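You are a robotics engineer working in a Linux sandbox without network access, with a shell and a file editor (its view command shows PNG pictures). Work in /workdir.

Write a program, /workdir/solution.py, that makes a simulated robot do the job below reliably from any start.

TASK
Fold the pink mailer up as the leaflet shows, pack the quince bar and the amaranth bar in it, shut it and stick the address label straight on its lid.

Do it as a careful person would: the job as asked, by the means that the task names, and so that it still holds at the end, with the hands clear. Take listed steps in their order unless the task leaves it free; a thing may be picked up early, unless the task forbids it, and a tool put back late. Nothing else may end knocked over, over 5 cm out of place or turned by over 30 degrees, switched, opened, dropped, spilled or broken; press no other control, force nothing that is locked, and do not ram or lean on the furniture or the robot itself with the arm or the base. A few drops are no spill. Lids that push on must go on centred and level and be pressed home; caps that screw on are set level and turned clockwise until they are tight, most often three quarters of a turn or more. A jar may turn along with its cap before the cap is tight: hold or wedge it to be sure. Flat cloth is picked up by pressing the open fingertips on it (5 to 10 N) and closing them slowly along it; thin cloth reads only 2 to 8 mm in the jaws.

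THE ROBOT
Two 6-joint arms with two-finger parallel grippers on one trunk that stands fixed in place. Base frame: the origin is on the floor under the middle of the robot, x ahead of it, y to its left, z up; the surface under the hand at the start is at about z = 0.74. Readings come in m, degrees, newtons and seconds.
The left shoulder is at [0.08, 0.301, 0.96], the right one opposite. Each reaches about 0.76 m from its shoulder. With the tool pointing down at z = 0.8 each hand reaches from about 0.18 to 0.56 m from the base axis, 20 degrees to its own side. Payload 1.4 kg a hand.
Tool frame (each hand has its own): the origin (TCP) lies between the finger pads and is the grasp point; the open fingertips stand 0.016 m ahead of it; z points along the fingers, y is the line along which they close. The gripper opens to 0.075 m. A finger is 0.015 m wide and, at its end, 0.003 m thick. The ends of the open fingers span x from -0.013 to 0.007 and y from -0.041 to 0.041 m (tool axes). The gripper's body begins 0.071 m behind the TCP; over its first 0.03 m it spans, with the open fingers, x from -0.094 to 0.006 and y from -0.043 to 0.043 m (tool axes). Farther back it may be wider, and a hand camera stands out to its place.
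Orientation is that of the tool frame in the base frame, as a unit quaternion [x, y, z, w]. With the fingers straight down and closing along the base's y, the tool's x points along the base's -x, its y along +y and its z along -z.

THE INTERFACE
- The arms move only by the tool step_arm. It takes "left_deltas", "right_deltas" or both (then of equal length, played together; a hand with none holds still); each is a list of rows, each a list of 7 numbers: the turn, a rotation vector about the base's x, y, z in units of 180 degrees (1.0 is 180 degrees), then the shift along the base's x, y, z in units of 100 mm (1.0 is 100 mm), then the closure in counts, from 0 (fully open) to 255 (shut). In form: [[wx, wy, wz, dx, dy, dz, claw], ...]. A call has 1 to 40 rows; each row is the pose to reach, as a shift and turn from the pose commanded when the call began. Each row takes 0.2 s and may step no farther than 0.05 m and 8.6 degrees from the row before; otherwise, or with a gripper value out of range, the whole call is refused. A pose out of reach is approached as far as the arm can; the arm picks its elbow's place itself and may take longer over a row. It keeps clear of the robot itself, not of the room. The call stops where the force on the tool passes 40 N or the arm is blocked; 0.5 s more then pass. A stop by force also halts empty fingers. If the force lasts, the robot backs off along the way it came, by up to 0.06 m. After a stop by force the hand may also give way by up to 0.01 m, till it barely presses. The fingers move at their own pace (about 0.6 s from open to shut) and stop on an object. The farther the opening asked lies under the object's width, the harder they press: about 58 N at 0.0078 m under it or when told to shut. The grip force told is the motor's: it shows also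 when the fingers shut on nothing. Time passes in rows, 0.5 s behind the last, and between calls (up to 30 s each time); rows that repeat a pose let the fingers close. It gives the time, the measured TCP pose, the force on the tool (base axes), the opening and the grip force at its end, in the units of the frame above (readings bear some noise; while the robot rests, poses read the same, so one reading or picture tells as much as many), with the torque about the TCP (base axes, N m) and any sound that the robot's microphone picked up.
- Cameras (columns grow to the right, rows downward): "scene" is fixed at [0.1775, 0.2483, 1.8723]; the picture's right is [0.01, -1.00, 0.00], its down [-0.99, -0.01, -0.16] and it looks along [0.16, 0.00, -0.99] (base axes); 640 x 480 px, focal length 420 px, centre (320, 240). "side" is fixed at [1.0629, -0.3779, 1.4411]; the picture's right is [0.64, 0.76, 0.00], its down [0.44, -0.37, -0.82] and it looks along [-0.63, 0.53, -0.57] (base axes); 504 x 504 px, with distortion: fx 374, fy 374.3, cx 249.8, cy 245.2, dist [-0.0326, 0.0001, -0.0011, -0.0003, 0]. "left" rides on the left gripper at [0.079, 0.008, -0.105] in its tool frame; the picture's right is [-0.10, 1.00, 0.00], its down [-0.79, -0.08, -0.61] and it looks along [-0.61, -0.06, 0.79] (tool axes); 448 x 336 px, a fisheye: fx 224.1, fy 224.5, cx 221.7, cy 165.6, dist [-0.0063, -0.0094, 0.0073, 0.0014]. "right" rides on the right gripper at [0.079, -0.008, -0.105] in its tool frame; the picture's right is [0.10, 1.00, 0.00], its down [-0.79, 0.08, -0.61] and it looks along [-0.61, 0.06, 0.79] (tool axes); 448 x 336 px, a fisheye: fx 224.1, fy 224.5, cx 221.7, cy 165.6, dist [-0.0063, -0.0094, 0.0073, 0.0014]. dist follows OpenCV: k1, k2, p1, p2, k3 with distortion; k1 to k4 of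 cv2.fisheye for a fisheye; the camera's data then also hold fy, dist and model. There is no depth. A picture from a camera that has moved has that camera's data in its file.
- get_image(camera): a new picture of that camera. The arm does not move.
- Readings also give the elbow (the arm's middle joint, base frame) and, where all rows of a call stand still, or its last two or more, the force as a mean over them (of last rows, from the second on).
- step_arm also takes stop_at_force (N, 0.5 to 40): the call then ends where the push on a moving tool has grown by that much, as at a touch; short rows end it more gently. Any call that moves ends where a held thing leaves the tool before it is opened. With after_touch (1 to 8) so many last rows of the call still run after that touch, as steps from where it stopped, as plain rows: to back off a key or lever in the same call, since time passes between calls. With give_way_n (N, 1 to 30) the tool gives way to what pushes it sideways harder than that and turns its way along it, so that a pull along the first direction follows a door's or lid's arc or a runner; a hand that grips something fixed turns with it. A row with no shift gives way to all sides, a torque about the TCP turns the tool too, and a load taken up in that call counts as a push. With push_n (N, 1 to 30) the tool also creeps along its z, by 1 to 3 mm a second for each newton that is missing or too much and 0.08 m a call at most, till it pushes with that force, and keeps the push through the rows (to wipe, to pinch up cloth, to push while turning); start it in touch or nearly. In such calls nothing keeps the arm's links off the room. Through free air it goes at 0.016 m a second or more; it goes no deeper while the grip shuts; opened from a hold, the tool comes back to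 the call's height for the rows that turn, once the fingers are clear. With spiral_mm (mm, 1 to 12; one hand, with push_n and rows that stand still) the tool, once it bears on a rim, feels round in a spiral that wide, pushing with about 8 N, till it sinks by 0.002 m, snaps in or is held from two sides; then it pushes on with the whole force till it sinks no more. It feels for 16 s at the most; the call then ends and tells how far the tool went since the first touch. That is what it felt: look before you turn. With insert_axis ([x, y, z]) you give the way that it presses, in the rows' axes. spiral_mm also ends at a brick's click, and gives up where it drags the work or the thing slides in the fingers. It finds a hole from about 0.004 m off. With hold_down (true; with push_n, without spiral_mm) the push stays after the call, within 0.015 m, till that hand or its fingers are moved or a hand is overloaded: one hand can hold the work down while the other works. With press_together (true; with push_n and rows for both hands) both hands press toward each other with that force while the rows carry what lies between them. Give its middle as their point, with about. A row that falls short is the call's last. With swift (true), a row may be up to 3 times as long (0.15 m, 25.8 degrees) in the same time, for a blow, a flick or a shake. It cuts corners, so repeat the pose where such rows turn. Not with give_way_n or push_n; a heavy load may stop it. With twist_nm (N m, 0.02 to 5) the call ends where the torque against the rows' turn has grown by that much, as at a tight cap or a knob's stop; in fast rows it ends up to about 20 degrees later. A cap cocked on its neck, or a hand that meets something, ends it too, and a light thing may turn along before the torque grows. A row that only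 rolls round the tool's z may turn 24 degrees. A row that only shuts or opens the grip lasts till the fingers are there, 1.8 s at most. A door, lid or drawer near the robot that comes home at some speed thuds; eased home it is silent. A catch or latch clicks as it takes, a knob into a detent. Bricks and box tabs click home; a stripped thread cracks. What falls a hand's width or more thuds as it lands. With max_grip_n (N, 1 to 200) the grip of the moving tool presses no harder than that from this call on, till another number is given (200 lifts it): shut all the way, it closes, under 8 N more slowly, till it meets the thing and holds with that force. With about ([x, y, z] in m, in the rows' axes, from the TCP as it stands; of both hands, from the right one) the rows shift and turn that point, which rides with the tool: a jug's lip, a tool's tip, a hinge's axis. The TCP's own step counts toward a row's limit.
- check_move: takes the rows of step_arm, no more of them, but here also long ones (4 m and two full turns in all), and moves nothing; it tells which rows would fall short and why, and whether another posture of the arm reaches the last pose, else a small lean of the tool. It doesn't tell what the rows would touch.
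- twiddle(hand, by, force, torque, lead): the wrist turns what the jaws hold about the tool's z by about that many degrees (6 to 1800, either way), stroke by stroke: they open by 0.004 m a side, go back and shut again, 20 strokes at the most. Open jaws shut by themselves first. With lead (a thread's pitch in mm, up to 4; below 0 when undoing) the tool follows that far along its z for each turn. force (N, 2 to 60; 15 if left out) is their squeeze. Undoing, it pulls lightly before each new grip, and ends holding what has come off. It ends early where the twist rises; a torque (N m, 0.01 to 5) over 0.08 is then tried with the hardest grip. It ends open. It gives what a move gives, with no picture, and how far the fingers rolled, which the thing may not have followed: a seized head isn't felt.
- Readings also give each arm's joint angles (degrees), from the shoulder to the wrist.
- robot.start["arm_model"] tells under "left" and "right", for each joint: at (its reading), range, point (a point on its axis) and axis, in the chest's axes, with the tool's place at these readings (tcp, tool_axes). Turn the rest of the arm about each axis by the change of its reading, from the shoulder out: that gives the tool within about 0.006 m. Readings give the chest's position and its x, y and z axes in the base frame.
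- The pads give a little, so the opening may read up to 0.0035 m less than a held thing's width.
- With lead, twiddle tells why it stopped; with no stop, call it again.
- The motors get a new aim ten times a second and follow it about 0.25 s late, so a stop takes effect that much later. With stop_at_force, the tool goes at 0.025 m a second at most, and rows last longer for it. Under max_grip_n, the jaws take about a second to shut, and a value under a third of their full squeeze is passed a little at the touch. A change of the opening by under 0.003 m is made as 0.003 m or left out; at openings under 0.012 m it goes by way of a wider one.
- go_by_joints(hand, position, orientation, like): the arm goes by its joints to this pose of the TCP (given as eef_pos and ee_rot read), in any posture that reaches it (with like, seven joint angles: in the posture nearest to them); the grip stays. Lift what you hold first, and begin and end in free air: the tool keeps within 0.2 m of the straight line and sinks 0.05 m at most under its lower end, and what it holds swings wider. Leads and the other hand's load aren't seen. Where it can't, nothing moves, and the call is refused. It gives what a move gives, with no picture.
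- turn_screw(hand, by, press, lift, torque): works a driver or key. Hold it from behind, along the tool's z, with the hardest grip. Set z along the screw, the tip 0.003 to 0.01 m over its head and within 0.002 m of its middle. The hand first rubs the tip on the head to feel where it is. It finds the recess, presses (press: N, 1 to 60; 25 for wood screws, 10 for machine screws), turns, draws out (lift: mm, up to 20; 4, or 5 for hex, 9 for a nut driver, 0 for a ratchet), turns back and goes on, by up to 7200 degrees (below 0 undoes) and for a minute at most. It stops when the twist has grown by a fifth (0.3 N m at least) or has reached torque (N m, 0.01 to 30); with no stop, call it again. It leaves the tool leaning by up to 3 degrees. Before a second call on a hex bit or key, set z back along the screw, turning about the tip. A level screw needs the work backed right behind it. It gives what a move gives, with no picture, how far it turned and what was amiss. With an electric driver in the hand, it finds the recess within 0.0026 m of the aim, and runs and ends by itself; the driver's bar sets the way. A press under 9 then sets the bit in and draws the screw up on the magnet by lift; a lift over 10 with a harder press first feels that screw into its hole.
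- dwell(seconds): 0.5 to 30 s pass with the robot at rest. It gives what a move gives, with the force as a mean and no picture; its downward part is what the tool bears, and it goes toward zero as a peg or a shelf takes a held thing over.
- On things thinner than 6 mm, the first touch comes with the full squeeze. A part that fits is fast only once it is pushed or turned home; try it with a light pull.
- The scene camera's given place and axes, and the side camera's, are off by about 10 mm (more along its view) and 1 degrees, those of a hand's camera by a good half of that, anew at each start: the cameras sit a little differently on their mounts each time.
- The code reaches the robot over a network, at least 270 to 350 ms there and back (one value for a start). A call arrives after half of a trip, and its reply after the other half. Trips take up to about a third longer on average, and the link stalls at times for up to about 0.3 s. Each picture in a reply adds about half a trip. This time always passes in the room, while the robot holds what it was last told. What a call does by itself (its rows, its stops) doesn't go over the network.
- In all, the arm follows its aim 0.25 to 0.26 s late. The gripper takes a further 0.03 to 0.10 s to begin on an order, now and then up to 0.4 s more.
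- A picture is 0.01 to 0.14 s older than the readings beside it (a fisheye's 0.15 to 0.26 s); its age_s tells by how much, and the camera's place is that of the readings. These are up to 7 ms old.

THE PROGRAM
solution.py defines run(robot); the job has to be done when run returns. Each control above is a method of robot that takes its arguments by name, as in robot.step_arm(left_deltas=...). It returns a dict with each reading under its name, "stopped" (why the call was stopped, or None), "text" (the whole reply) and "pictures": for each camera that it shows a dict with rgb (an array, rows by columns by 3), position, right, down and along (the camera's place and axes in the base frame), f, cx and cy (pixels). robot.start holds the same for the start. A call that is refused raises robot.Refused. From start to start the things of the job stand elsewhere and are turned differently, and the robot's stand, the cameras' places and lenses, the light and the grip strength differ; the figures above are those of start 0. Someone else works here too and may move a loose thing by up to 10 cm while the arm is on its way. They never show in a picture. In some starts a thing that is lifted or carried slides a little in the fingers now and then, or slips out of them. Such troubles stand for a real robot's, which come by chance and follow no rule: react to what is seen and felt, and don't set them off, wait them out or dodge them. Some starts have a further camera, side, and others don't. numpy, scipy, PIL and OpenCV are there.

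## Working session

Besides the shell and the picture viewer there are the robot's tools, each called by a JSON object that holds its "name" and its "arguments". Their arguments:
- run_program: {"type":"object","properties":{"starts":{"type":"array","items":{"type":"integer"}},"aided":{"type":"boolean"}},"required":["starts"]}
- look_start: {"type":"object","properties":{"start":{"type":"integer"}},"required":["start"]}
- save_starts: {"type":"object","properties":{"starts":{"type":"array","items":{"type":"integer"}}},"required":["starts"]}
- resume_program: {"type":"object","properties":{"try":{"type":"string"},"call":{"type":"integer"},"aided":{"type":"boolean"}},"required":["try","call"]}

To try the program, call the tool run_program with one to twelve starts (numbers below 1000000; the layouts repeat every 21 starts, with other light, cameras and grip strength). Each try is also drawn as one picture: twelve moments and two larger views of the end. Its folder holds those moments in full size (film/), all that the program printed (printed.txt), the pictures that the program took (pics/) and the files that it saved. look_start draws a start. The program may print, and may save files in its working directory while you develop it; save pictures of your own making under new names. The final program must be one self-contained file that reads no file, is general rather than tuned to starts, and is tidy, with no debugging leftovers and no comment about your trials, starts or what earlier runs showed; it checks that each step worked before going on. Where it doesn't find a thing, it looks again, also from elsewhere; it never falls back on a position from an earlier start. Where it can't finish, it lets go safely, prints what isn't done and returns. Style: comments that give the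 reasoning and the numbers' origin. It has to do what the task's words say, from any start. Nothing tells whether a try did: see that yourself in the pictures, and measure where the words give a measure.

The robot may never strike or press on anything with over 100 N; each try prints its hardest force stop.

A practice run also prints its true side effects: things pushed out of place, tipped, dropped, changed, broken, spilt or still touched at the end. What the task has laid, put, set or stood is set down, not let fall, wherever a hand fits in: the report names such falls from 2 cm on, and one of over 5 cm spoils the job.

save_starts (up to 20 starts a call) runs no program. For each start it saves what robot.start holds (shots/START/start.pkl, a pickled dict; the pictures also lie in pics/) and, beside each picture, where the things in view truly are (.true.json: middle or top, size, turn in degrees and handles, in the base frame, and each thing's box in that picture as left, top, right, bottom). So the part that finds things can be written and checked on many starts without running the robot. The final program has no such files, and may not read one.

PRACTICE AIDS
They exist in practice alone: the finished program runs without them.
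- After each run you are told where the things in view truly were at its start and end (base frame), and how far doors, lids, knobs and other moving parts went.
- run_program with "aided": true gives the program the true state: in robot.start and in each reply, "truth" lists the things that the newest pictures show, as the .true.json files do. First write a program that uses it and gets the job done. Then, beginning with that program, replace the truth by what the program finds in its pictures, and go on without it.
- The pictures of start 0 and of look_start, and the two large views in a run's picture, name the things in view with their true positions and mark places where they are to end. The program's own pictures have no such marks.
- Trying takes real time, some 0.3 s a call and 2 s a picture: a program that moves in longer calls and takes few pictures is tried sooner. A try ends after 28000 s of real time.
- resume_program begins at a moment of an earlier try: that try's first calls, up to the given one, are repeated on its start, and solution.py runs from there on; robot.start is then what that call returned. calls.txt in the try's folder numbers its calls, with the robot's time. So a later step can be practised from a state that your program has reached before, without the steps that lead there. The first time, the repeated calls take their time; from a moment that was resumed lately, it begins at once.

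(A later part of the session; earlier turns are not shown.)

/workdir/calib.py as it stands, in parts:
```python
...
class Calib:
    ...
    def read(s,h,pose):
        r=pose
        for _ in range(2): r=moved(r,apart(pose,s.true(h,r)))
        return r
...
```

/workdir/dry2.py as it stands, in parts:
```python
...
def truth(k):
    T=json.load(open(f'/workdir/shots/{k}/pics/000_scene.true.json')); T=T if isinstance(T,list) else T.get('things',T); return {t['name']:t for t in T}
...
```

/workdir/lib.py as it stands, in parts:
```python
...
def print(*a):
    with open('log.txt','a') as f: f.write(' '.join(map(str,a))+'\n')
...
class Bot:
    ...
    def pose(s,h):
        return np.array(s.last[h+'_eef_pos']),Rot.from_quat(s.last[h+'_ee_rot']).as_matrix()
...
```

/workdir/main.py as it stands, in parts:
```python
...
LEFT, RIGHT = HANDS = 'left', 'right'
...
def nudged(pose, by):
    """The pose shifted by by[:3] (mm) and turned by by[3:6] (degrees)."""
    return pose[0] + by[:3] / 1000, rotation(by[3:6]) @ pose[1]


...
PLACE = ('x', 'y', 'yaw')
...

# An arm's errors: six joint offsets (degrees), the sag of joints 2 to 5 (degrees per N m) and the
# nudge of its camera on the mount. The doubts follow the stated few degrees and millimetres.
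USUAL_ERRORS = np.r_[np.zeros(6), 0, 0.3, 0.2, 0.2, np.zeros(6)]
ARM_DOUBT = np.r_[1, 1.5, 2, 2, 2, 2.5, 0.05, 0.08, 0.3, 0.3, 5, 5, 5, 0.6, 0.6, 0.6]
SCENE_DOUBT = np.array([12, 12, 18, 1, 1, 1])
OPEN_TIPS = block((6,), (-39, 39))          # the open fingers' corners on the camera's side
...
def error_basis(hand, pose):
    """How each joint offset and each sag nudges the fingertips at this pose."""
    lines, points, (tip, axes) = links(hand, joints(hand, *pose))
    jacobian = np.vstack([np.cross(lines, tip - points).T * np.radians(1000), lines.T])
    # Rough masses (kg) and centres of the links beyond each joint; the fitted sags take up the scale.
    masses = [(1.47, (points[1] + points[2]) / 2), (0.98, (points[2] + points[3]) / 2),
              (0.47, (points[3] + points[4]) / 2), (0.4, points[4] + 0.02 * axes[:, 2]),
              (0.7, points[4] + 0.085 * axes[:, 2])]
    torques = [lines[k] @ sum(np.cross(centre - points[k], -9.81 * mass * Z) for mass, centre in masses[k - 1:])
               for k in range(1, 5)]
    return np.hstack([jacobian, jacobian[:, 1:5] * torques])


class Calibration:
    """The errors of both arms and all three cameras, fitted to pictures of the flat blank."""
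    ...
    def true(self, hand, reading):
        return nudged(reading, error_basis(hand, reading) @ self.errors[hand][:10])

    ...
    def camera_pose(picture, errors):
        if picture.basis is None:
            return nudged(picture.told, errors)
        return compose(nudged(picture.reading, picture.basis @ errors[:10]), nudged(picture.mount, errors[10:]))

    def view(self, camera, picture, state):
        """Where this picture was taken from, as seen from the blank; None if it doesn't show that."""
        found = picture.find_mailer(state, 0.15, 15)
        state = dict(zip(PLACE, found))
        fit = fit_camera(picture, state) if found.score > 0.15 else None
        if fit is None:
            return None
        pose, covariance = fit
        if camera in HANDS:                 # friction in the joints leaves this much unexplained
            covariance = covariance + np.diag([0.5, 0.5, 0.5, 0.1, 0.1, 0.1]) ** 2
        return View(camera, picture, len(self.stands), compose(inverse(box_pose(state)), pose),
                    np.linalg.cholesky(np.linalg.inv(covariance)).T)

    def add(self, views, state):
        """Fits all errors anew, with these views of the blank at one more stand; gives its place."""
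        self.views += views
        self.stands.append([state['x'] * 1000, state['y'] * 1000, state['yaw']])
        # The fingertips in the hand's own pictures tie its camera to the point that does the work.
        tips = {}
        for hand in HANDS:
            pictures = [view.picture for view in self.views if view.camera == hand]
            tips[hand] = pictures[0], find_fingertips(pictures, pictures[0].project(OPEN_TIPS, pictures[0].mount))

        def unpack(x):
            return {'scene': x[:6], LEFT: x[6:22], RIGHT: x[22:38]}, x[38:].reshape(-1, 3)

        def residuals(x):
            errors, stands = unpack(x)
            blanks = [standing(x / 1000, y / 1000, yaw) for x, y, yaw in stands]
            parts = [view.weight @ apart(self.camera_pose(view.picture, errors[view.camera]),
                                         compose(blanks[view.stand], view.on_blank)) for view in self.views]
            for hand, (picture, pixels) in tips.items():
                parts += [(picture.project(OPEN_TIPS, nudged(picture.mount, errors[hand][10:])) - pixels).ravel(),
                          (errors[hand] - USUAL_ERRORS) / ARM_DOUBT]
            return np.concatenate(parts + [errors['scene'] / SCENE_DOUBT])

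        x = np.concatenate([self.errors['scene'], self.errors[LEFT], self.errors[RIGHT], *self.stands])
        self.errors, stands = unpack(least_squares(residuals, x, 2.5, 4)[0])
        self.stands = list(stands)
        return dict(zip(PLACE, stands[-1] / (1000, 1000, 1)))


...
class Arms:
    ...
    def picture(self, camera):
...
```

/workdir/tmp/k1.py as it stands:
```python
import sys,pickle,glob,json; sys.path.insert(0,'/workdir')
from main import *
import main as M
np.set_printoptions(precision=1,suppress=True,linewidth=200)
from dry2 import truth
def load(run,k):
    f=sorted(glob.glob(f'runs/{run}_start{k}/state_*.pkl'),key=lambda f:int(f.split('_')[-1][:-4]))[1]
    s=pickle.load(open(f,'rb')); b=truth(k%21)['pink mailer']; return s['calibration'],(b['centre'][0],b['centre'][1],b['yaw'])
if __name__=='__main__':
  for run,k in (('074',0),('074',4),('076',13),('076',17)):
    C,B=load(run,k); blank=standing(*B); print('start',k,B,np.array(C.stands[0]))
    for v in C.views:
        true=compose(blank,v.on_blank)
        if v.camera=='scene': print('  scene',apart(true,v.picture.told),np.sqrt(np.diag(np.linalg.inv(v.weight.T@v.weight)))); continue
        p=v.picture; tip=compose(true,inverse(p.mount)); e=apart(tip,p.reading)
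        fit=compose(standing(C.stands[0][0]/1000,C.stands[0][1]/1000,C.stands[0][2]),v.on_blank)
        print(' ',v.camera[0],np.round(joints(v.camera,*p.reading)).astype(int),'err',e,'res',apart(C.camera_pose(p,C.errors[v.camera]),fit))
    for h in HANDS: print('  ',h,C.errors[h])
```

```bash
cd /workdir && cat src/g_finish.py; echo ------; cat wrapper.py; echo ------; cat dev.py; echo -----; cat lg.sh mk.sh cfg.json
```

```text
    # ------------------------------------------------------------------------------------- packing

    def pack(self, name):
        """Lays a bar along the box, in its middle: the wings and the tuck flap need the room around."""
        floor = CARD + sum(BARS[other][0] for other in self.packed)
        self.look({'lid': (0,)})
        self.carry(FOR_PACKING)
        self.take_bar(name, self.set_aside(name, for_packing=True), True)
        way = self.round_lid() + [self.to(-40, -15, 110), self.to(0, -6, 90), self.to(0, -3, floor + 26)]
        self.go(LEFT, self.shifted(LEFT, 0.1 * Z), *way, speed=0.15)
        self.go(LEFT, self.to(0, -3, floor + 6), speed=0.02)
        # At 54 mm the fingers are just off the bar, and still clear of the walls.
        self.go(LEFT, Aim(gap=54), STILL, *way[:-3:-1], STILL, speed=0.15, max_grip_n=200)
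        seen = self.picture(LEFT).find_bar(name, self.at(0, 0), 0.05, floor)
        self.go(LEFT, *way[-3::-1], speed=0.18)
        self.park()
        if seen.score < 0.3:
            raise Trouble(f'the {name} is not in the mailer')
        self.packed.append(name)

    # -------------------------------------------------------------------------- leaflet 6 and 7: lid

    def fold_wing(self, hand):
        """Folds a wing over, with the second finger behind the lid, while the other hand holds the box."""
        side, other = SIGN[hand], OTHER[hand]
        self.look({'lid': (0,)})
        self.carry(FOR_LID)
        holding, axes = self.straddling(side, 0), self.tilted(180, 60, 0, side)
        grip = self.to(-85 * side, -26, 52, holding)
        above = [self.to(-100 * side, -32, 125, holding, 40), Aim(grip.tip - 0.04 * holding[:, 2])]

        def against_wing(angle):
            radius, (c, s) = np.interp(angle, (110, 150), (42, 50)), cos_sin(angle)
            x, y = 77 + radius * c + 2 * s, 54.5 - radius * s + 3 * c
            gap = max(56 - y, 0)            # the rear finger stays at the lid's back, y = 56
            return self.to(side * x, y + gap / 2, 120, axes, gap)

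        self.move({other: self.swing(other, above[0]) + above[1:],
                   hand: self.swing(hand, self.to(185 * side, 20, 135, axes, 0))}, speed=0.2)
        self.pinch(other, grip, 8.6, -5 * Z)
        self.go(hand, self.to(175 * side, 72, 125), self.to(119 * side, 72, 120), speed=0.15)
        for angles in (span(0, 60, 10), span(70, 110, 10), span(118, 154)):
            self.go(hand, *map(against_wing, angles), speed=0.04)
        self.wait(7)
        self.go(hand, *map(against_wing, span(154, 70, 12)), self.to(185 * side, 20, 135), speed=0.08)
        self.box[f'{hand} wing'] = 88
        self.go(other, RELAX, Aim(gap=40), STILL, *above[::-1], self.to(-200 * side, -50, 140), speed=0.12)
        self.park()

    def shut_lid(self):
        """Creases the lid and its tuck flap, and steers the flap in behind the front wall."""
        def outside(lid, radius, tuck=None, off=4.5):
            """(y, z) just outside the lid or, given its angle, the tuck flap; and the way that folds it."""
            def up(angle):
                return np.array([-cos_sin(angle)[1], cos_sin(angle)[0]])

            hinge, angle = np.array([52, 69.5]), lid
            if tuck is not None:
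                hinge, angle = hinge + 99.5 * up(lid), lid + tuck
            return hinge + radius * up(angle) - off * up(angle + 90), up(angle + 90)

        def rolled(angle):
            return rotation(self.along(1, 0) * angle) @ self.tilted(0, 30, 180)

        def on_lid(lid, radius, force):
            point, inward = outside(lid, radius, off=6)
            return self.to(28, *point, self.tilted(0, 50, 270), 0, self.along(0, *inward) * force)

        def on_tuck(lid, tuck, force, off=4.5):
            point, inward = outside(lid, 52, tuck, off)
            return self.to(28, *point, rolled(np.interp(lid + tuck, (60, 150), (10, 35))), 0,
                           self.along(0, *inward) * force)

        def on_edge(y, z, roll, force):
            return self.to(28, y, z, rolled(roll), 0, self.along(0, force))

        def fingers_at(front, rear, force=0):
            y, z = rear - front
            return self.to(28, *(front + rear) / 2, rolled(np.degrees(np.arctan2(z, y))), np.hypot(y, z),
                           self.along(0, force))

        def on_both(lid, tuck, force, off=1.5, radius=40):
            return fingers_at(outside(lid, radius, tuck, off)[0], outside(lid, 99.5 - radius, off=off)[0], force)

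        self.look({'lid': (0, 20, 42)})
        # The right hand holds the box down by its right wall's top, leaning out of the wing's way.
        self.move({LEFT: self.swing(LEFT, self.to(-150, 90, 170, self.tilted(0, 50, 270), 0)) + [self.to(28, 85, 160)],
                   RIGHT: self.swing(RIGHT, self.to(130, -20, 115, self.straddling(1, 32, 25), 0))
                   + [self.to(100, 0, 80), self.to(83.5, 0, 80)]}, speed=0.18)
        self.go(RIGHT, self.to(83, 0, 73), Aim(push=-17 * Z), speed=0.02)
        # Taken to 76 degrees with the wings inside, the lid comes to rest at about 42.
        for angles in (span(0, 40), span(48, 76)):
            self.go(LEFT, *(on_lid(angle, 80 - angle / 4, 2) for angle in angles), speed=0.06)
            if self.on_box(self.tip(LEFT))[1] - self.on_box(self.aim[LEFT].tip)[1] > 13:
                raise Trouble('a wing catches on the rim')
        self.go(LEFT, *(on_lid(angle, 70, 0) for angle in span(76, 25, 12)), self.to(0, 20, 190),
                on_tuck(42, 0, 0, 40), on_tuck(42, 0, 0, 12), speed=0.12)
        # A push on the tuck flap first shuts the lid, and then folds the flap down outside the front wall.
        self.go(LEFT, *(on_tuck(*step) for step in (
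            (42, 0, 0), (60, 3, 1), (75, 8, 1), (86, 16, 1.5), (87, 35, 2), (85, 52, 3))), speed=0.04)
        # Led up and back by its edge, the flap lifts the lid again and folds to about 150 degrees.
        for steps in (((-92, 34, 25, 2), (-92, 19, 22, 2)), ((-90, 41, 20, 3), (-80, 64, 20, 3)),
                      ((-64, 78, 22, 4), (-44, 81, 25, 5)), ((-26, 79, 30, 6),)):
            self.go(LEFT, *(on_edge(*step) for step in steps), speed=0.04)
        self.wait(6)
        self.go(LEFT, on_edge(-60, 82, 30, 0), on_edge(-95, 85, 30, 0), on_edge(-90, 135, 25, 0),
                on_edge(-45, 175, 10, 0), on_both(42, 80, 0, 17.5, 26), on_both(42, 80, 0, 5.5, 38), speed=0.06)
        # Pinched over its crease to 108 degrees or more, the flap's edge comes down inside the box.
        for step in ((44, 96, 2), (47, 116, 3), (62, 114, 2)):
            self.go(LEFT, on_both(*step), speed=0.03)
        self.go(LEFT, fingers_at(np.array([-62, 77]), outside(64, 60, off=1.5)[0]),
                fingers_at(np.array([-72, 62]), outside(80, 60, off=1.5)[0]), speed=0.03)
        self.go(LEFT, self.shifted(LEFT, 0.07 * Z), speed=0.05)
        self.move({LEFT: [self.to(0, -28, 135, self.tilted(0, 15, 180), 0)], RIGHT: [RELAX, self.to(130, 0, 115)]})
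        self.go(LEFT, self.to(0, -30, 95), self.to(0, -30, LID_TOP), speed=0.03)
        self.go(LEFT, Aim(push=-14 * Z), STILL)
        self.move({LEFT: [self.to(0, -30, 130, push=ZERO)], RIGHT: [self.to(190, -20, 140)]})
        self.park()
        self.box.update(lid=90, tuck=90)
        self.look({'lid': (90, 65, 42)})
        if self.box['lid'] < 80:
            raise Trouble('the lid does not stay shut')

    # ------------------------------------------------------------------------------ leaflet 8: label

    @staticmethod
    def label_aim(label, pitch, camera_side, bend, gap, shift=ZERO):
        """The lower finger 12 mm under the label's free end, with that end bent up by `bend` degrees.

        The end stands out 24 mm over the feeder's peel bar, and bends there.
        """
        into = toward(label.yaw)
        axes = lean(label.yaw, 90 - pitch, label.yaw + 90 * camera_side)
        upward = into * cos_sin(pitch)[1] + Z * cos_sin(pitch)[0]
        end = -16 * into + 24 * (Z * cos_sin(bend)[1] - into * cos_sin(bend)[0])
        return Aim(np.array([label.x, label.y, FEEDER_TOP]) + (end + 12 * axes[:, 2] + gap / 2 * upward + shift) / 1000,
                   axes, gap)

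    def label_grip(self, label):
        """The side for the camera and the flattest pitch of the fingers that the arm allows."""
        behind = -22 * toward(label.yaw)
        for camera_side, pitch in itertools.product((-1, 1), range(40, 76, 5)):
            if all(reachable(RIGHT, *self.label_aim(label, pitch, camera_side, 0, 52, behind + up * Z)[:2], 5)
                   for up in (-6, 30, 70)):
                return pitch, camera_side
        raise Trouble('the label lies out of reach')

    def turn_box(self):
        """Turns the shut box some 25 degrees to the left, with a push at the front wall's right end."""
        axes = self.tilted(120, 25, 300)
        self.go(RIGHT, *self.swing(RIGHT, self.to(75, -80, 110, axes, 0)), self.to(75, -72, 25), speed=0.2)
        self.go(RIGHT, self.to(77, -50, 25), self.to(86, -8, 25), self.to(95, -30, 25), self.to(110, -50, 110), speed=0.05)
        self.park()
        self.box['yaw'] += 22
        self.look()

    def peel_label(self, label):
        """Takes the label by its free end; gives the side that the hand's camera is on."""
        for _ in range(4):
            pitch, camera_side = self.label_grip(label)
            # Off to the side, the camera sees the whole label past the fingers.
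            view = self.label_aim(label, pitch, camera_side, 0, 52, 55 * Z - 22 * toward(label.yaw))
            aside = view._replace(tip=view.tip - 0.035 * view.axes[:, 0])
            self.go(RIGHT, *self.swing(RIGHT, aside if reachable(RIGHT, *aside[:2], 2) else view), STILL, speed=0.2)
            seen = self.picture(RIGHT).find_label(label, 0.13, 30)
            if seen.score < 0.6:
                raise Trouble('the label is no longer where it was')
            settled = np.hypot(seen.x - label.x, seen.y - label.y) < 0.015 and abs(wrap(seen.yaw - label.yaw)) < 5
            label = seen
            if settled:
                break

        def aim(bend, gap, shift=ZERO):
            return self.label_aim(label, pitch, camera_side, bend, gap, shift)

        behind = -22 * toward(label.yaw)
        self.go(RIGHT, aim(0, 52, behind + 45 * Z), aim(0, 52, behind - 6 * Z), speed=0.12)
        self.go(RIGHT, aim(0, 52, -6 * Z), STILL, speed=0.04)
        # The pad lifts the end without sliding on its glue, and stays put while the upper finger closes.
        self.go(RIGHT, *(aim(bend, 52) for bend in span(0, 0.7 * pitch, 12)), STILL,
                *(aim(0.7 * pitch, gap) for gap in (40, 28, 16, 8, 0)), STILL, STILL, speed=0.03)
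        back = -0.03 * self.aim[RIGHT].axes[:, 2]
        self.go(RIGHT, self.shifted(RIGHT, back), self.shifted(RIGHT, 1.5 * back + 0.09 * Z), STILL, speed=0.04)
        if self.picture(RIGHT).find_label(label, 0.02, 10).score > 0.75:
            raise Trouble('the label has stayed on the feeder')
        return camera_side

    def stick_label(self):
        """Lays the label across the lid, 17 mm right of its middle as the leaflet shows, and presses it on."""
        self.find_label()
        self.look()
        if self.label_grip(self.label)[1] > 0 and self.box['yaw'] < -66:
            self.turn_box()                 # with its camera on the left, the wrist cannot roll far enough
        camera_side = self.peel_label(self.label)
        axes = self.tilted(90, 45, 90 + 90 * camera_side)

        def laying(slope, up=0):
            # The far end comes down at y = 40. The free 53 mm then sink flat; 15 mm stay along the fingers.
            c, s = cos_sin(slope)
            return self.to(17, 40 - 53.3 * c - 10.4, LID_TOP + 53.3 * s + 10.4 + up, axes)

        def press(y):
            self.go(LEFT, self.to(17, y, LID_TOP + 15), self.to(17, y, LID_TOP + 5))
            self.go(LEFT, self.to(17, y, LID_TOP), Aim(push=-6 * Z), STILL, speed=0.02)

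        self.move({RIGHT: self.swing(RIGHT, laying(45, 45)) + [laying(45, 12), STILL],
                   LEFT: self.swing(LEFT, self.to(-110, 65, 160, self.tilted(-30, 38, 150), 0))}, speed=0.15)
        self.go(RIGHT, *map(laying, span(45, 0)), STILL, speed=0.03)
        # The left hand holds the label down while the right one draws its finger off the glue.
        self.go(LEFT, self.to(7, 32, LID_TOP + 30))
        press(24)
        self.go(RIGHT, self.shifted(RIGHT, 0.002 * Z, gap=14), STILL, self.shifted(RIGHT, self.along(0, -0.03, 0.001)),
                speed=0.03)
        self.go(RIGHT, self.to(57, -75, 130), self.to(150, -60, 150))
        for y in (0, -18, -32, 34):
            self.go(LEFT, RELAX, self.shifted(LEFT, 0.015 * Z))
            press(y)
        self.go(LEFT, RELAX, self.shifted(LEFT, 0.03 * Z), self.to(-110, 0, 170), speed=0.12)
        self.park()


def run(robot):
    job = Job(robot)
    steps = [('find the blank', job.survey), ('set the bars aside', job.clear_table),
             ('bring the blank within reach', job.bring_blank), ('start the folds', job.start_folds),
             ('raise the back wall', job.raise_back), ('raise the front wall', job.raise_front),
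             ('fold the ears', job.fold_ears)]
    steps += [(f'fold the {hand} side wall', partial(job.fold_side, hand)) for hand in HANDS]
    steps += [(f'pack the {name}', partial(job.pack, name)) for name in BARS]
    steps += [(f'fold the {hand} wing', partial(job.fold_wing, hand)) for hand in (RIGHT, LEFT)]
    steps += [('shut the lid', job.shut_lid), ('stick the label on', job.stick_label)]
    for number, (name, step) in enumerate(steps):
        if not job.attempt(name, step):
            print('Not done: ' + '; '.join(name for name, _ in steps[number:]))
            return
    print('The mailer is folded, packed, shut and labelled.')
------
"""development wrapper"""
import sys, os, pickle, inspect, importlib, time, traceback
sys.path.insert(0,'/workdir')
import numpy as np, cv2
import main as M; importlib.reload(M)
import dev; importlib.reload(dev)
def run(robot): dev.run(robot)
------
"""logging around main.py: dev.log, pictures, job states for resume"""
import sys, os, pickle, inspect, time, traceback, json, glob
import numpy as np, cv2, main as M
from main import *
CFG=json.load(open('/workdir/cfg.json'))
NAMES={'front wall':'front','back wall':'back','lid':'lid','tuck flap':'tuck'}
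for h in HANDS: NAMES.update({f'{h} outer wall':f'{h} outer',f'{h} wall top':f'{h} top',f'{h} inner wall':f'{h} inner',f'{h} front ear':f'{h} front ear',f'{h} back ear':f'{h} back ear',f'{h} lid wing':f'{h} wing'})
SHORT=lambda n: ''.join(w[0] for w in n.split()).upper() if ' ' in n else n
def where():
    return [(f.function,f.lineno) for f in inspect.stack(0) if f.filename.endswith('main.py') and f.function not in ('move','go','picture','wait','attempt','run','<lambda>','<listcomp>','<genexpr>')]
class Spy:
    def __init__(s,r):
        s.r=r; s.Refused=r.Refused; s.start=r.start; s.n=CFG.get('call',0); s.log=open('dev.log','w'); s.T={}; s.shown={}; s.t=r.start['time']; s.take(r.start); s.job=None
    def say(s,*a): print(*a,file=s.log,flush=True)
    def take(s,d):
        s.t=d.get('time',s.t)
        for t in d.get('truth') or []:
            n=t['name']
            if n=='pink mailer': s.T['box']=(round(t['centre'][0]*1000),round(t['centre'][1]*1000),round(t['yaw']))+((f"tilt{t['tilt']}",) if t.get('tilt') else ())
            elif n[12:] in NAMES: s.T[NAMES[n[12:]]]=round(t['now'])
            elif n in BARS or n=='address label': s.T[n.split()[0] if n in BARS else 'label']=tuple(round(c*1000) for c in t['centre'])+(round(t['yaw']),)+((f"tilt{t['tilt']}",) if t.get('tilt') else ())
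    def changes(s):
        out=[]
        for k,v in s.T.items():
            o=s.shown.get(k)
            big=o is None or (abs(v-o)>2 if not isinstance(v,tuple) else len(v)!=len(o) or any(abs(a-b)>1 if not isinstance(a,str) else a!=b for a,b in zip(v,o)))
            if big:
                if not(o is None and v==0): out.append(f'{SHORT(k)}={v}'.replace(' ',''))
                s.shown[k]=v
        return ' '.join(out)
    def __getattr__(s,name):
        def call(**kw):
            w=where(); tag='<'.join(f'{a}:{b}' if i==0 else a for i,(a,b) in enumerate(w[:2]))
            try: d=getattr(s.r,name)(**kw)
            except s.Refused as e: s.say('REFUSED',tag,e); raise
            s.n+=1; s.take(d); x=[]
            if name=='step_arm':
                for h in HANDS:
                    if h+'_deltas' in kw:
                        j=s.job; old=j.reply; j.reply=d; p=j.tip(h); j.reply=old
                        x.append(h[0].upper()+str(np.round(j.on_box(p) if j.box else p*1000).astype(int).tolist()).replace(' ','')+f"w{d[h+'_width']*1000:.0f}f{np.linalg.norm(d[h+'_wrist_force']):.0f}")
            elif name=='get_image': x.append(kw['camera'])
            if d.get('stopped'): x.append('STOP '+str(d['stopped']))
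            if d.get('heard'): x.append('HEARD '+str(d['heard']))
            if 'out of reach' in d['text']: x.append('REACH')
            s.say(s.n,f'{s.t:.0f}s',tag,*x,s.changes())
            if name=='get_image' and CFG.get('keep',True): s.last=d['pictures'][kw['camera']]
            return d
        return call
class Dev(Job):
    def look(s,guesses=None,**k):
        super().look(guesses,**k); r=s.robot; T=r.T
        r.say('   look',{SHORT(k):round(v*1000) if k in 'xy' else round(v) for k,v in s.box.items() if k in PLACE or k in (guesses or {})},'true',T.get('box'),{SHORT(k):T.get(k) for k in guesses or {}})
    def calibrate(s,n):
        super().calibrate(n); r=s.robot
        r.say('   calibrated',[round(float(s.box[k]*m),1) for k,m in zip(PLACE,(1000,1000,1))],'true',r.T.get('box'),'views',len(s.calibration.views))
    def search(s,what,*a):
        f=super().search(what,*a); s.robot.say('   found',what,np.round(np.multiply(f,(1000,1000,1,100))).tolist()); return f
    def back_off(s):
        s.robot.say('   BACK OFF'); super().back_off()
    def attempt(s,name,step,tries=4):
        r=s.robot
        if s.skip and not name.startswith(s.skip): return True
        if s.until: return False
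        s.skip=None
        st={k:v for k,v in s.__dict__.items() if k not in ('robot','reply','skip','until')}
        pickle.dump(st,open(f'state_{r.n}.pkl','wb')); r.say(f'== {name} (call {r.n})'); t=time.process_time()
        def logged():
            try: step()
            except Trouble as e: r.say('   TROUBLE',e,where()[:1],traceback.extract_tb(e.__traceback__)[-1].lineno); raise
        ok=super().attempt(name,logged,CFG.get('tries',tries))
        s.until=bool(CFG.get('until')) and name.startswith(CFG['until'])
        return ok
def run(robot):
    spy=Spy(robot)
    def make(r):
        j=Dev(spy); spy.job=j; j.skip=CFG.get('step'); j.until=False
        if CFG.get('try'):
            j.__dict__.update(pickle.load(open(glob.glob(f"/workdir/runs/{CFG['try']}*")[0]+f"/state_{CFG['call']}.pkl",'rb')))
        return j
    M.Job=make
    try: M.run(spy)
    except Exception: spy.say(traceback.format_exc()); raise
    finally: M.Job=Job
-----
#!/bin/sh
# lg.sh run start [from-pattern] [width]
f=$(ls -d /workdir/runs/$1_start$2)/dev.log
sed -n "/${3:-==}/,\$p" $f | grep -v "^[0-9]* [0-9]*s \(calibrate\|park\|search\|look\)[^=]*$" | cut -c1-${4:-190}
#!/bin/sh
cd /workdir && cat src/[a-g]_*.py > main.py
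{"until":"bring the blank","tries":2}
```

```bash
cd /workdir && cat tmp/k3.py; echo ----; cat tmp/k2.py | head -50; ls runs | tail -12; ls runs/076_start13 runs/074*
```

```text
import sys; sys.path.insert(0,'/workdir'); sys.path.insert(0,'/workdir/tmp')
from k2 import *
b=('basex','basey','basez')
for C,B in DATA:
    (E,s),r,ev=fit(C,B,b); print(s,E['scene']); [print('   ',E[h]) for h in HANDS]
for extra in [b,b[:2],('lenup','lenfore'),('lenout','lenacross'),*[b+(e,) for e in ('sag6','play4','play5','gear1','gear2','gear3','gear4','gear5','lenup','lenfore','lenwrist','lenacross','skew2')],b+('tiltx','tilty')]:
    F=[fit(C,B,extra) for C,B in DATA]; r=np.concatenate([f[1] for f in F])
    print(extra[-2:],np.round(np.sqrt((r**2).mean(0)),2).tolist(),round(sum(f[2] for f in F),1),np.array([f[0][0][h][16:] for f in F for h in HANDS]).T[-1])
----
import sys; sys.path.insert(0,'/workdir'); sys.path.insert(0,'/workdir/tmp')
from k1 import *
def basis(hand,pose,extra):
    B=error_basis(hand,pose); q=joints(hand,*pose); lines,points,(tip,axes)=links(hand,q); J=B[:,:6]
    t6=lines[5]@np.cross(axes[:,0]*.01,-9.81*Z)*10
    tor=[B[3:,6+k]@J[3:,1+k] for k in range(4)]
    cols={'sag6':J[:,5]*t6,'play4':J[:,3]*np.tanh(tor[2]/.1),'play5':J[:,4]*np.tanh(tor[3]/.1),'play6':J[:,5]*np.tanh(t6/.1)}
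    for k in range(6): cols[f'gear{k+1}']=J[:,k]*(q[k]-[0,40,70,50,0,0][k])/50
    for k,n in enumerate('xyz'): cols['base'+n]=np.eye(6)[k]
    for k,n in enumerate('xy'): cols['tilt'+n]=np.r_[np.cross(np.eye(3)[k],tip-shoulder(hand))*np.radians(1000),np.eye(3)[k]]
    for k,n in ((1,'up'),(2,'fore'),(3,'wrist')): d=points[k+1]-points[k]; cols['len'+n]=np.r_[d/np.linalg.norm(d),0,0,0]
    out=toward(q[0]); cols['lenout']=np.r_[out,0,0,0]; cols['lenacross']=np.r_[np.cross(Z,out),0,0,0]
    cols['skew2']=np.r_[np.cross(out,tip-points[1])*np.radians(1000),out]
    return np.c_[B,*[cols[e] for e in extra]] if extra else B
def fit(C,B,extra=(),noise=(1,.2),doubt=ARM_DOUBT,known=True,sd=None,scene=SCENE_DOUBT,views=None):
    views=views or C.views; n=16+len(extra); tips={}
    for h in HANDS:
        ps=[v.picture for v in C.views if v.camera==h]; tips[h]=ps[0],find_fingertips(ps,ps[0].project(OPEN_TIPS,ps[0].mount))
    W=[];BB=[]
    for v in views:
        cov=np.linalg.inv(v.weight.T@v.weight)
        if v.camera!='scene': cov=cov+np.diag(np.repeat(np.array(noise)**2-np.array([.5,.1])**2,3))
        W.append(np.linalg.cholesky(np.linalg.inv(cov)).T); BB.append(None if v.camera=='scene' else basis(v.camera,v.picture.reading,extra))
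    D=np.r_[doubt,sd or [7 if e.startswith('base') else 3 if e.startswith('len') else .6 for e in extra]]; U=np.r_[USUAL_ERRORS,np.zeros(len(extra))]
    def un(x): return {'scene':x[:6],LEFT:x[6:6+n],RIGHT:x[6+n:6+2*n]},x[-3:]
    def raw(x):
        E,s=un(x); bl=standing(s[0]/1000,s[1]/1000,s[2]); out=[]
        for v,b in zip(views,BB):
            e=E[v.camera]; p=v.picture
            cam=nudged(p.told,e) if b is None else compose(nudged(p.reading,b@np.r_[e[:10],e[16:]]),nudged(p.mount,e[10:16]))
            out.append(apart(cam,compose(bl,v.on_blank)))
        return out
    def res(x):
        E,s=un(x); P=[w@r for w,r in zip(W,raw(x))]
        for h,(p,px) in tips.items(): P+=[(p.project(OPEN_TIPS,nudged(p.mount,E[h][10:16]))-px).ravel(),(E[h]-U)/D]
        P.append(E['scene']/scene); P.append((s-np.multiply(B,(1000,1000,1)))/(np.array([.4,.4,.3]) if known else 1e4))
        return np.concatenate(P)
    x,H=least_squares(res,np.r_[np.zeros(6),U,U,np.multiply(B,(1000,1000,1))],3,4)
    r=np.array([a for a,v in zip(raw(x),views) if v.camera!='scene']); R=res(x)
    ev=-.5*(R@R)-.5*np.linalg.slogdet(H)[1]+sum(np.linalg.slogdet(w)[1] for w in W)-2*np.log(D).sum()
    return un(x),r,ev
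DATA=[load(*a) for a in (('074',0),('074',4),('076',13),('076',17))]
if __name__=='__main__':
    for C,B in DATA:
        (E,s),r,ev=fit(C,B); print(s,E['scene']); [print('   ',E[h]) for h in HANDS]
    for extra in [(),('sag6',),('play4',),('play5',),('play6',),*[(f'gear{k}',) for k in range(1,7)],('basex','basey','basez'),('tiltx','tilty')]:
        F=[fit(C,B,extra) for C,B in DATA]; r=np.concatenate([f[1] for f in F])
        print(extra,np.round(np.sqrt((r**2).mean(0)),2).tolist(),round(sum(f[2] for f in F),1),np.array([f[0][0][h][16:] for f in F for h in HANDS]).T[:1])
067_start2
068_start2
069_start2
070_start2
071_start2
072_start2
073_start2
074_start0
074_start4
075_start0
076_start13
076_start17
runs/074_start0:
calls.txt
dev.log
film
film.png
pics
printed.txt
solution.py
state_0.pkl
state_24.pkl
state_28.pkl

runs/074_start4:
calls.txt
dev.log
film
film.png
pics
printed.txt
solution.py
state_0.pkl
state_24.pkl
state_53.pkl

runs/076_start13:
calls.txt
dev.log
film
film.png
pics
printed.txt
solution.py
state_0.pkl
state_29.pkl
```

```bash
cd /workdir && cat tmp/k1.py | head -30; python - <<'E'
import re
p='src/d_arms.py'; s=open(p).read()
s=s.replace('''# An arm's errors: six joint offsets (degrees), the sag of joints 2 to 5 (degrees per N m) and the
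# nudge of its camera on the mount. The doubts follow the stated few degrees and millimetres.
USUAL_ERRORS = np.r_[np.zeros(6), 0, 0.3, 0.2, 0.2, np.zeros(6)]
ARM_DOUBT = np.r_[1, 1.5, 2, 2, 2, 2.5, 0.05, 0.08, 0.3, 0.3, 5, 5, 5, 0.6, 0.6, 0.6]
''','''# An arm's errors: six joint offsets (degrees), the sag of joints 2 to 5 (degrees per N m), the shift of
# its shoulder (mm) and, last, the nudge of its camera on the mount. The doubts follow the stated few
# degrees and millimetres.
USUAL_ERRORS = np.r_[0, 0, -1, 0, 0, 0, 0, 0.3, 0.2, 0.2, np.zeros(9)]
ARM_DOUBT = np.r_[0.7, 0.9, 1.6, 2, 1.5, 2.8, 0.05, 0.08, 0.3, 0.3, 9, 5, 6, 6, 6, 7, 0.6, 0.6, 0.6]
''')
s=s.replace('''"""How each joint offset and each sag nudges the fingertips at this pose."""''','''"""How each joint offset, each sag and the shoulder's shift nudge the fingertips at this pose."""''')
s=s.replace("return np.hstack([jacobian, jacobian[:, 1:5] * torques])","return np.hstack([jacobian, jacobian[:, 1:5] * torques, np.eye(6, 3)])")
s=s.replace("self.errors[hand][:10]","self.errors[hand][:-6]").replace("picture.basis @ errors[:10]","picture.basis @ errors[:-6]").replace("nudged(picture.mount, errors[10:])","nudged(picture.mount, errors[-6:])").replace("errors[hand][10:]","errors[hand][-6:]")
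s=s.replace("np.diag([0.5, 0.5, 0.5, 0.1, 0.1, 0.1]) ** 2","np.diag([1.2, 1.2, 1.2, 0.18, 0.18, 0.18]) ** 2")
s=s.replace('''            return {'scene': x[:6], LEFT: x[6:22], RIGHT: x[22:38]}, x[38:].reshape(-1, 3)
''','''            *errors, stands = np.split(x, np.cumsum([len(errors) for errors in self.errors.values()]))
            return dict(zip(self.errors, errors)), stands.reshape(-1, 3)
''')
s=s.replace("x = np.concatenate([self.errors['scene'], self.errors[LEFT], self.errors[RIGHT], *self.stands])","x = np.concatenate([*self.errors.values(), *self.stands])")
open(p,'w').write(s)
E
./mk.sh; grep -n "10:\|:10" main.py
```

```text
import sys,pickle,glob,json; sys.path.insert(0,'/workdir')
from main import *
import main as M
np.set_printoptions(precision=1,suppress=True,linewidth=200)
from dry2 import truth
def load(run,k):
    f=sorted(glob.glob(f'runs/{run}_start{k}/state_*.pkl'),key=lambda f:int(f.split('_')[-1][:-4]))[1]
    s=pickle.load(open(f,'rb')); b=truth(k%21)['pink mailer']; return s['calibration'],(b['centre'][0],b['centre'][1],b['yaw'])
if __name__=='__main__':
  for run,k in (('074',0),('074',4),('076',13),('076',17)):
    C,B=load(run,k); blank=standing(*B); print('start',k,B,np.array(C.stands[0]))
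    for v in C.views:
        true=compose(blank,v.on_blank)
        if v.camera=='scene': print('  scene',apart(true,v.picture.told),np.sqrt(np.diag(np.linalg.inv(v.weight.T@v.weight)))); continue
        p=v.picture; tip=compose(true,inverse(p.mount)); e=apart(tip,p.reading)
        fit=compose(standing(C.stands[0][0]/1000,C.stands[0][1]/1000,C.stands[0][2]),v.on_blank)
        print(' ',v.camera[0],np.round(joints(v.camera,*p.reading)).astype(int),'err',e,'res',apart(C.camera_pose(p,C.errors[v.camera]),fit))
    for h in HANDS: print('  ',h,C.errors[h])
1246:            if self.box['front'] > 13 and self.box['back'] > 10:
```

```bash
cd /workdir && cat > tmp/k4.py <<'E'
import sys; sys.path.insert(0,'/workdir'); sys.path.insert(0,'/workdir/tmp')
from k1 import *
for run,k in (('074',0),('074',4),('076',13),('076',17)):
    C,B=load(run,k); N=Calibration(); vs=[]
    for v in C.views:
        W=v.weight
        if v.camera!='scene':
            v.picture.basis=error_basis(v.camera,v.picture.reading)
            cov=np.linalg.inv(W.T@W)+np.diag(np.repeat(np.array([1.2,.18])**2-np.array([.5,.1])**2,3)); W=np.linalg.cholesky(np.linalg.inv(cov)).T
        vs.append(v._replace(weight=W))
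    s=N.add(vs,dict(zip(PLACE,np.array(C.stands[0])/(1000,1000,1))))
    print(k,'true',np.multiply(B,(1000,1000,1)),'old',np.array(C.stands[0]),'new',N.stands[0],N.errors['scene'])
    for h in HANDS: print('   ',N.errors[h])
E
python tmp/k4.py
```

```text
0 true [494. 119.  63.] old [482.2 123.9  62.8] new [479.1 123.   62.6] [  5.8  -9.5 -23.    0.1   0.6   0. ]
    [ 0.5  0.1 -0.5  1.5 -1.9  4.4  0.   0.3  0.2  0.1 -2.1  3.5  2.8  5.1 -2.2 -5.1 -0.3 -0.2  0.4]
    [-0.3  0.2 -0.7  2.7  1.   4.   0.   0.3  0.2  0.3 -1.2 -1.8  1.5 -6.9  2.1 11.1 -0.   0.1  0.3]
4 true [437.  25. 142.] old [442.3  31.6 143.1] new [439.   25.1 142.3] [10.8  8.9 -3.8  0.2  0.5  0. ]
    [-0.2 -0.1 -1.5 -0.3  0.5 -0.4  0.   0.3  0.3  0.3  1.7  0.9  1.4  5.8 -3.7 -6.3  0.2  0.3 -0.2]
    [ 0.3  0.4 -2.  -2.5 -1.1  1.2  0.1  0.3  0.4  0.  -7.8 -2.4  5.2 14.  -0.3 -8.1 -0.8 -0.1  0. ]
13 true [ 492.   -5. -180.] old [ 490.7  -22.8 -181.5] new [ 493.2  -10.  -180. ] [-3.2 10.8 -8.3 -0.1 -0.6 -0.3]
    [-0.3 -0.  -2.  -1.1  1.5 -1.9 -0.   0.3  0.2  0.1 -7.7 -3.5 -1.6  0.3 -2.5 -4.  -0.   0.1  0.3]
    [-0.3  0.1 -0.7  1.7 -1.2 -1.2  0.   0.3  0.3  0.1  9.9  1.6  4.7  8.7 -5.8  4.2  0.2  0.1 -0.2]
17 true [504. -13. 136.] old [508.2 -34.5 132.9] new [506.2 -19.6 134.9] [ 4.8  2.6 -2.7 -1.   1.4 -0.8]
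    [  0.2  -0.5  -2.4  -2.   -1.   -2.8   0.    0.3   0.2   0.2 -11.9   0.4  -2.    0.3  -2.3 -12.4  -0.4  -0.1  -0.5]
    [-0.5  0.5 -1.4  2.3 -1.1 -0.4  0.   0.3  0.   0.2  8.4 -0.9  5.3 -6.1 -2.4  4.3 -0.2 -0.3 -0.3]
```

```bash
cd /workdir && ./lg.sh 076 17 "== set" 170 | head -30; echo; ./lg.sh 076 13 "== set" 170 | head -24; cat > tmp/b0.py <<'E'
import sys; sys.path.insert(0,'/workdir')
from dry2 import truth
for k in range(21):
    T=truth(k); print(k,[(round(T[n]['centre'][0]*1000),round(T[n]['centre'][1]*1000),round(T[n]['yaw'])) for n in ('quince bar','amaranth bar','pink mailer')], [(n[:7],round(T[n]['centre'][0]*1000),round(T[n]['centre'][1]*1000)) for n in T if 'leaflet' in n or 'stand' in n][:1])
E
python tmp/b0.py; sed -n 1,200p dry2.py | cut -c1-220
```

```text
== set the bars aside (call 29)
   found the quince bar [680.0, 162.0, -39.0, 96.0]
   found the amaranth bar [617.0, 326.0, 77.0, 70.0]
   found the amaranth bar [617.0, 326.0, 77.0, 70.0]
   found the quince bar [681.0, 163.0, -39.0, 97.0]
34 69s take_bar:1007<set_aside L[192,-324,86]w75f8 
35 69s take_bar:1008<set_aside left 
36 72s take_bar:1017<set_aside L[199,-332,8]w75f6 
37 76s take_bar:1018<set_aside L[199,-333,7]w47f3 amaranth=(596,358,749,78)
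38 78s set_aside:1045<clear_table L[199,-331,37]w47f8 amaranth=(596,358,778,77)
39 82s set_aside:1046<clear_table L[395,-315,16]w47f1 amaranth=(451,482,757,-167)
40 86s set_aside:1047<clear_table L[398,-315,86]w66f2 amaranth=(451,482,749,-167)
   found the amaranth bar [478.0, 453.0, 9.0, 71.0]
   found the quince bar [680.0, 162.0, -39.0, 96.0]
   found the amaranth bar [478.0, 453.0, 9.0, 70.0]
45 98s take_bar:1007<set_aside L[27,-258,86]w75f7 
46 98s take_bar:1008<set_aside left 
47 100s take_bar:1017<set_aside L[31,-267,13]w75f17 
48 104s take_bar:1018<set_aside L[31,-268,11]w48f6 quince=(669,193,750,145,'tilt1')
   TROUBLE there is no free place for the quince bar [] 1043
   BACK OFF
49 107s back_off:921 L[30,-270,12]w60f5 R[-167,573,209]w75f3 quince=(670,193,750,145)
50 111s back_off:927 L[127,-326,143]w61f8 
51 112s back_off:927 R[-167,573,209]w75f1 
53 118s settle:760<back_off 
54 119s settle:760<back_off 
   found the quince bar [680.0, 160.0, -39.0, 97.0]
   found the amaranth bar [477.0, 453.0, 9.0, 70.0]
   found the amaranth bar [477.0, 453.0, 9.0, 70.0]
   found the quince bar [680.0, 160.0, -39.0, 97.0]

== set the bars aside (call 29)
   found the quince bar [557.0, 163.0, 83.0, 87.0]
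   found the amaranth bar [496.0, 284.0, -6.0, 67.0]
   found the amaranth bar [496.0, 284.0, -6.0, 67.0]
   found the quince bar [557.0, 163.0, 83.0, 88.0]
34 65s take_bar:1007<set_aside L[2,-305,87]w75f4 
35 65s take_bar:1008<set_aside left 
36 67s take_bar:1017<set_aside L[3,-318,6]w75f2 
37 71s take_bar:1018<set_aside L[3,-318,6]w46f4 
   TROUBLE there is no free place for the amaranth bar [] 1043
   BACK OFF
38 74s back_off:921 L[3,-317,5]w57f1 R[275,532,211]w75f1 
39 77s back_off:927 L[11,-317,141]w57f7 
40 78s back_off:927 R[275,532,211]w75f1 
42 83s settle:760<back_off 
43 84s settle:760<back_off 
   found the quince bar [557.0, 163.0, 83.0, 88.0]
   found the amaranth bar [495.0, 284.0, -7.0, 70.0]
   found the amaranth bar [495.0, 284.0, -7.0, 67.0]
   found the quince bar [557.0, 163.0, 83.0, 88.0]
48 90s take_bar:1007<set_aside L[5,-306,86]w75f3 
49 90s take_bar:1008<set_aside left 
50 93s take_bar:1017<set_aside L[5,-316,8]w75f1 
51 97s take_bar:1018<set_aside L[5,-316,6]w46f3 amaranth=(487,306,749,175)
0 [(501, 560, 117), (365, 464, -1), (494, 119, 63)] []
1 [(437, 374, -72), (633, 421, -158), (464, -27, -83)] []
2 [(354, 323, 17), (543, 259, -116), (375, -19, -68)] []
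3 [(337, 348, 28), (329, 177, 139), (480, -25, -112)] []
4 [(430, 295, -56), (327, 413, 65), (437, 25, 142)] []
5 [(472, 348, 98), (599, 293, 46), (476, 67, 89)] []
6 [(385, 225, -33), (594, 404, -8), (473, 4, -137)] []
7 [(322, 277, -74), (496, 159, 127), (411, -51, 112)] []
8 [(397, 309, 22), (545, 482, 68), (454, 24, -25)] []
9 [(361, 405, -94), (473, 439, 123), (371, 110, -71)] []
10 [(443, 288, -122), (416, 423, 52), (495, -106, 1)] []
11 [(481, 251, -13), (573, 327, 91), (520, 67, 158)] []
12 [(262, 407, -26), (571, 442, 79), (460, 147, 165)] []
13 [(555, 185, 86), (488, 308, 176), (492, -5, -180)] []
14 [(365, 343, 52), (493, 356, -22), (492, 77, 170)] []
15 [(458, 380, -76), (332, 301, -16), (438, -42, 15)] []
16 [(597, 409, 10), (432, 157, -62), (469, -163, 44)] []
17 [(671, 196, 145), (598, 357, 78), (504, -13, 136)] []
18 [(335, 393, 37), (504, 317, -98), (439, -71, -82)] []
19 [(580, 257, 10), (540, 380, 137), (450, 4, -63)] []
20 [(281, 288, 5), (500, 307, 135), (331, 6, -102)] []
"""offline run of main.py with an ideal robot and ideal vision: joint margins, hand gaps, panel gaps, feeder/bar gaps"""
import sys,json,inspect; sys.path.insert(0,'/workdir')
import numpy as np, main as M, shape as S, kin
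from main import *
def truth(k):
    T=json.load(open(f'/workdir/shots/{k}/pics/000_scene.true.json')); T=T if isinstance(T,list) else T.get('things',T); return {t['name']:t for t in T}
LAB=[(np.array(t['centre']),t['yaw']+90) for t in (truth(k)['address label'] for k in range(21))]
def boxgap(P,c,a,xr,yr,top):
    q=(P-[c[0],c[1],0])@rotation(Z*a); d=np.c_[np.maximum(np.maximum(xr[0]-q[:,0],q[:,0]-xr[1]),0),np.maximum(abs(q[:,1])-yr,0),np.maximum(q[:,2]-top,0)]
    return np.linalg.norm(d,axis=1).min()*1000
OLD={**{f'{h} {n}':o+h[0].upper() for h in HANDS for n,o in (('outer','outer'),('top','top'),('inner','inner'),('front ear','fear'),('back ear','bear'),('wing','wing'))}}
class Fake:
    class Refused(Exception): pass
    def __init__(s):
        s.pose={h:(shoulder(h)+[.25,0,0],lean(0,0,180)) for h in HANDS}; s.claw={h:0 for h in HANDS}; s.start=s.reply(); s.t=0; s.thick=2.5; s.bars=True; s.feed=range(21); s.quiet=False
    def reply(s):
        d=dict(stopped=None,text='',heard='click')
        for h in HANDS: d.update({h+'_eef_pos':s.pose[h][0],h+'_ee_rot':Rotation.from_matrix(s.pose[h][1]).as_quat(),h+'_width':max(getattr(s,'thick',0)/1000,.075*(1-s.claw[h]/255))})
        return d
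    def dwell(s,seconds): s.t+=seconds; return s.reply()
    def step_arm(s,**kw):
        st=[f for f in inspect.stack(0) if f.filename.endswith('main.py') and f.function not in ('move','go')]; fn=[f.function for f in st]
        s.thick=st[0].frame.f_locals['thickness'] if fn[0]=='pinch' else 45 if fn[0]=='take_bar' else 8.5 if fn[0]=='seat_side' else 0
        p0=dict(s.pose); rows={h:kw[h+'_deltas'] for h in HANDS if h+'_deltas' in kw}; n=len(list(rows.values())[0]); s.t+=n*.2+.9; W={}
        def note(key,v,lim,k):
            if v<lim and v<W.get(key,(1e9,))[0]: W[key]=(round(v),k)
        for k in range(n):
            for h,r in rows.items():
                r=np.array(r[k]); new=(p0[h][0]+r[3:6]/10,rotation(r[:3]*180)@p0[h][1]); d=np.linalg.norm(apart(new,s.pose[h]).reshape(2,3),axis=1); assert d[0]<50 and d[1]<8.6,(d,fn); s.pose[h]=new; s.claw[h]=r[6]
                note(h[0]+' margin',kin.margin(h,*new),4,k)
            if (k%2==0 or k==n-1) and all(kin.ik(h,*s.pose[h]) is not None for h in HANDS):
                C={h:np.concatenate([S.hand_points(*s.pose[h],.075*(1-s.claw[h]/255))[::3],S.arm_points(h,*s.pose[h])[::3]]) for h in HANDS}
                note('hands',S.gap(*C.values()),27,k)
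                for h in rows:
                    c=C[h]; lo=c[c[:,2]<.925]
                    if len(lo): note(h[0]+' slab',lo[:,0].min()*1000,172,k)
                    far=c[np.linalg.norm(c-s.pose[h][0],axis=1)>.065]; note(h[0]+' table',(far[:,2].min()-TABLE)*1000,8,k)
                    if s.job.box and fn[0] in ('park','carry','pack','calibrate','search') or s.job.box and s.job.box.get('back',0)>60 and fn[0] not in ('raise_back',):
                        G=S.panel_gaps(c if fn[0] in ('park','calibrate') else far,{OLD.get(a,a):b for a,b in s.job.box.items()}); m=min(G,key=G.get); note(h[0]+' '+m,G[m],4,k)
                    lo=c[c[:,2]<.84]
                    if len(lo) and 'peel_label' not in fn:
                        g=[min(boxgap(lo,*LAB[i],(-.04,.04),.028,.816),boxgap(lo,*LAB[i],(-.016,.104),.06,.816)) for i in s.feed]; note(h[0]+f' feeder',min(g),12,(k,s.feed[int(np.argmin(g))]))
                        if s.bars and not {'take_bar','set_aside','pack'}&set(fn): note(h[0]+' bars',min(boxgap(lo,p,10,(-.043,.043),.023,.76) for p in ((.53,.44),(.41,.44),(.35,.44))),12,k)
        if W and not s.quiet: print(' ',f'{fn[0]}:{st[0].lineno}',*(fn[1:2] if fn[0]=='park' else []),W,n)
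        s.W=getattr(s,'W',[])+[(fn[0],W)]*bool(W)
        return s.reply()
class Pic:
    def find_bar(s,name,near,*a): return Found(near[0],near[1],getattr(near,'yaw',0),1)
    def find_label(s,near,reach,turn): return Found(*near[:3],1 if reach>.05 else 0)
class Dry(Job):
    def __init__(s,r):
        super().__init__(r); r.job=s; s.calibration.errors={h:np.zeros(16) for h in HANDS}; [s.take_up(h,75) for h in HANDS]; s.table=np.float32([[[250,-600]],[[250,560]],[[900,560]],[[900,-600]]]); s.next={}
    def look(s,guesses=None,**k):
        f=inspect.stack(0)[1]; seq={'start_folds':dict(front=22,back=17),'raise_back':dict(back=80),'raise_front':dict(front=80)}
        if f.function in seq and s.next.get(f.function): s.box.update(seq[f.function])
        elif f.function=='start_folds': s.box.update(front=0,back=0)
        s.next[f.function]=1
    def picture(s,c): return Pic()
    def find_bar(s,name): return Found(*BAR_PLACES[name[0]=="q"][::-1],10,1)
    def search(s,*a): return s.label
if __name__=='__main__':
    r=Fake(); j=Dry(r); j.park(); j.box=dict(zip(PLACE,np.add(FOR_WALLS,[float(a) for a in sys.argv[1:4]] or 0)))
    for st in (j.start_folds,j.raise_back,j.raise_front,j.fold_ears,*(partial(j.fold_side,h) for h in HANDS),*(partial(j.pack,n) for n in BARS),*(partial(j.fold_wing,h) for h in (RIGHT,LEFT)),j.shut_lid): st()
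    for k in (2,1):
        j.label=Found(*LAB[k][0][:2],LAB[k][1],1); r.feed=[k]; j.stick_label()
    print('time',r.t)
```

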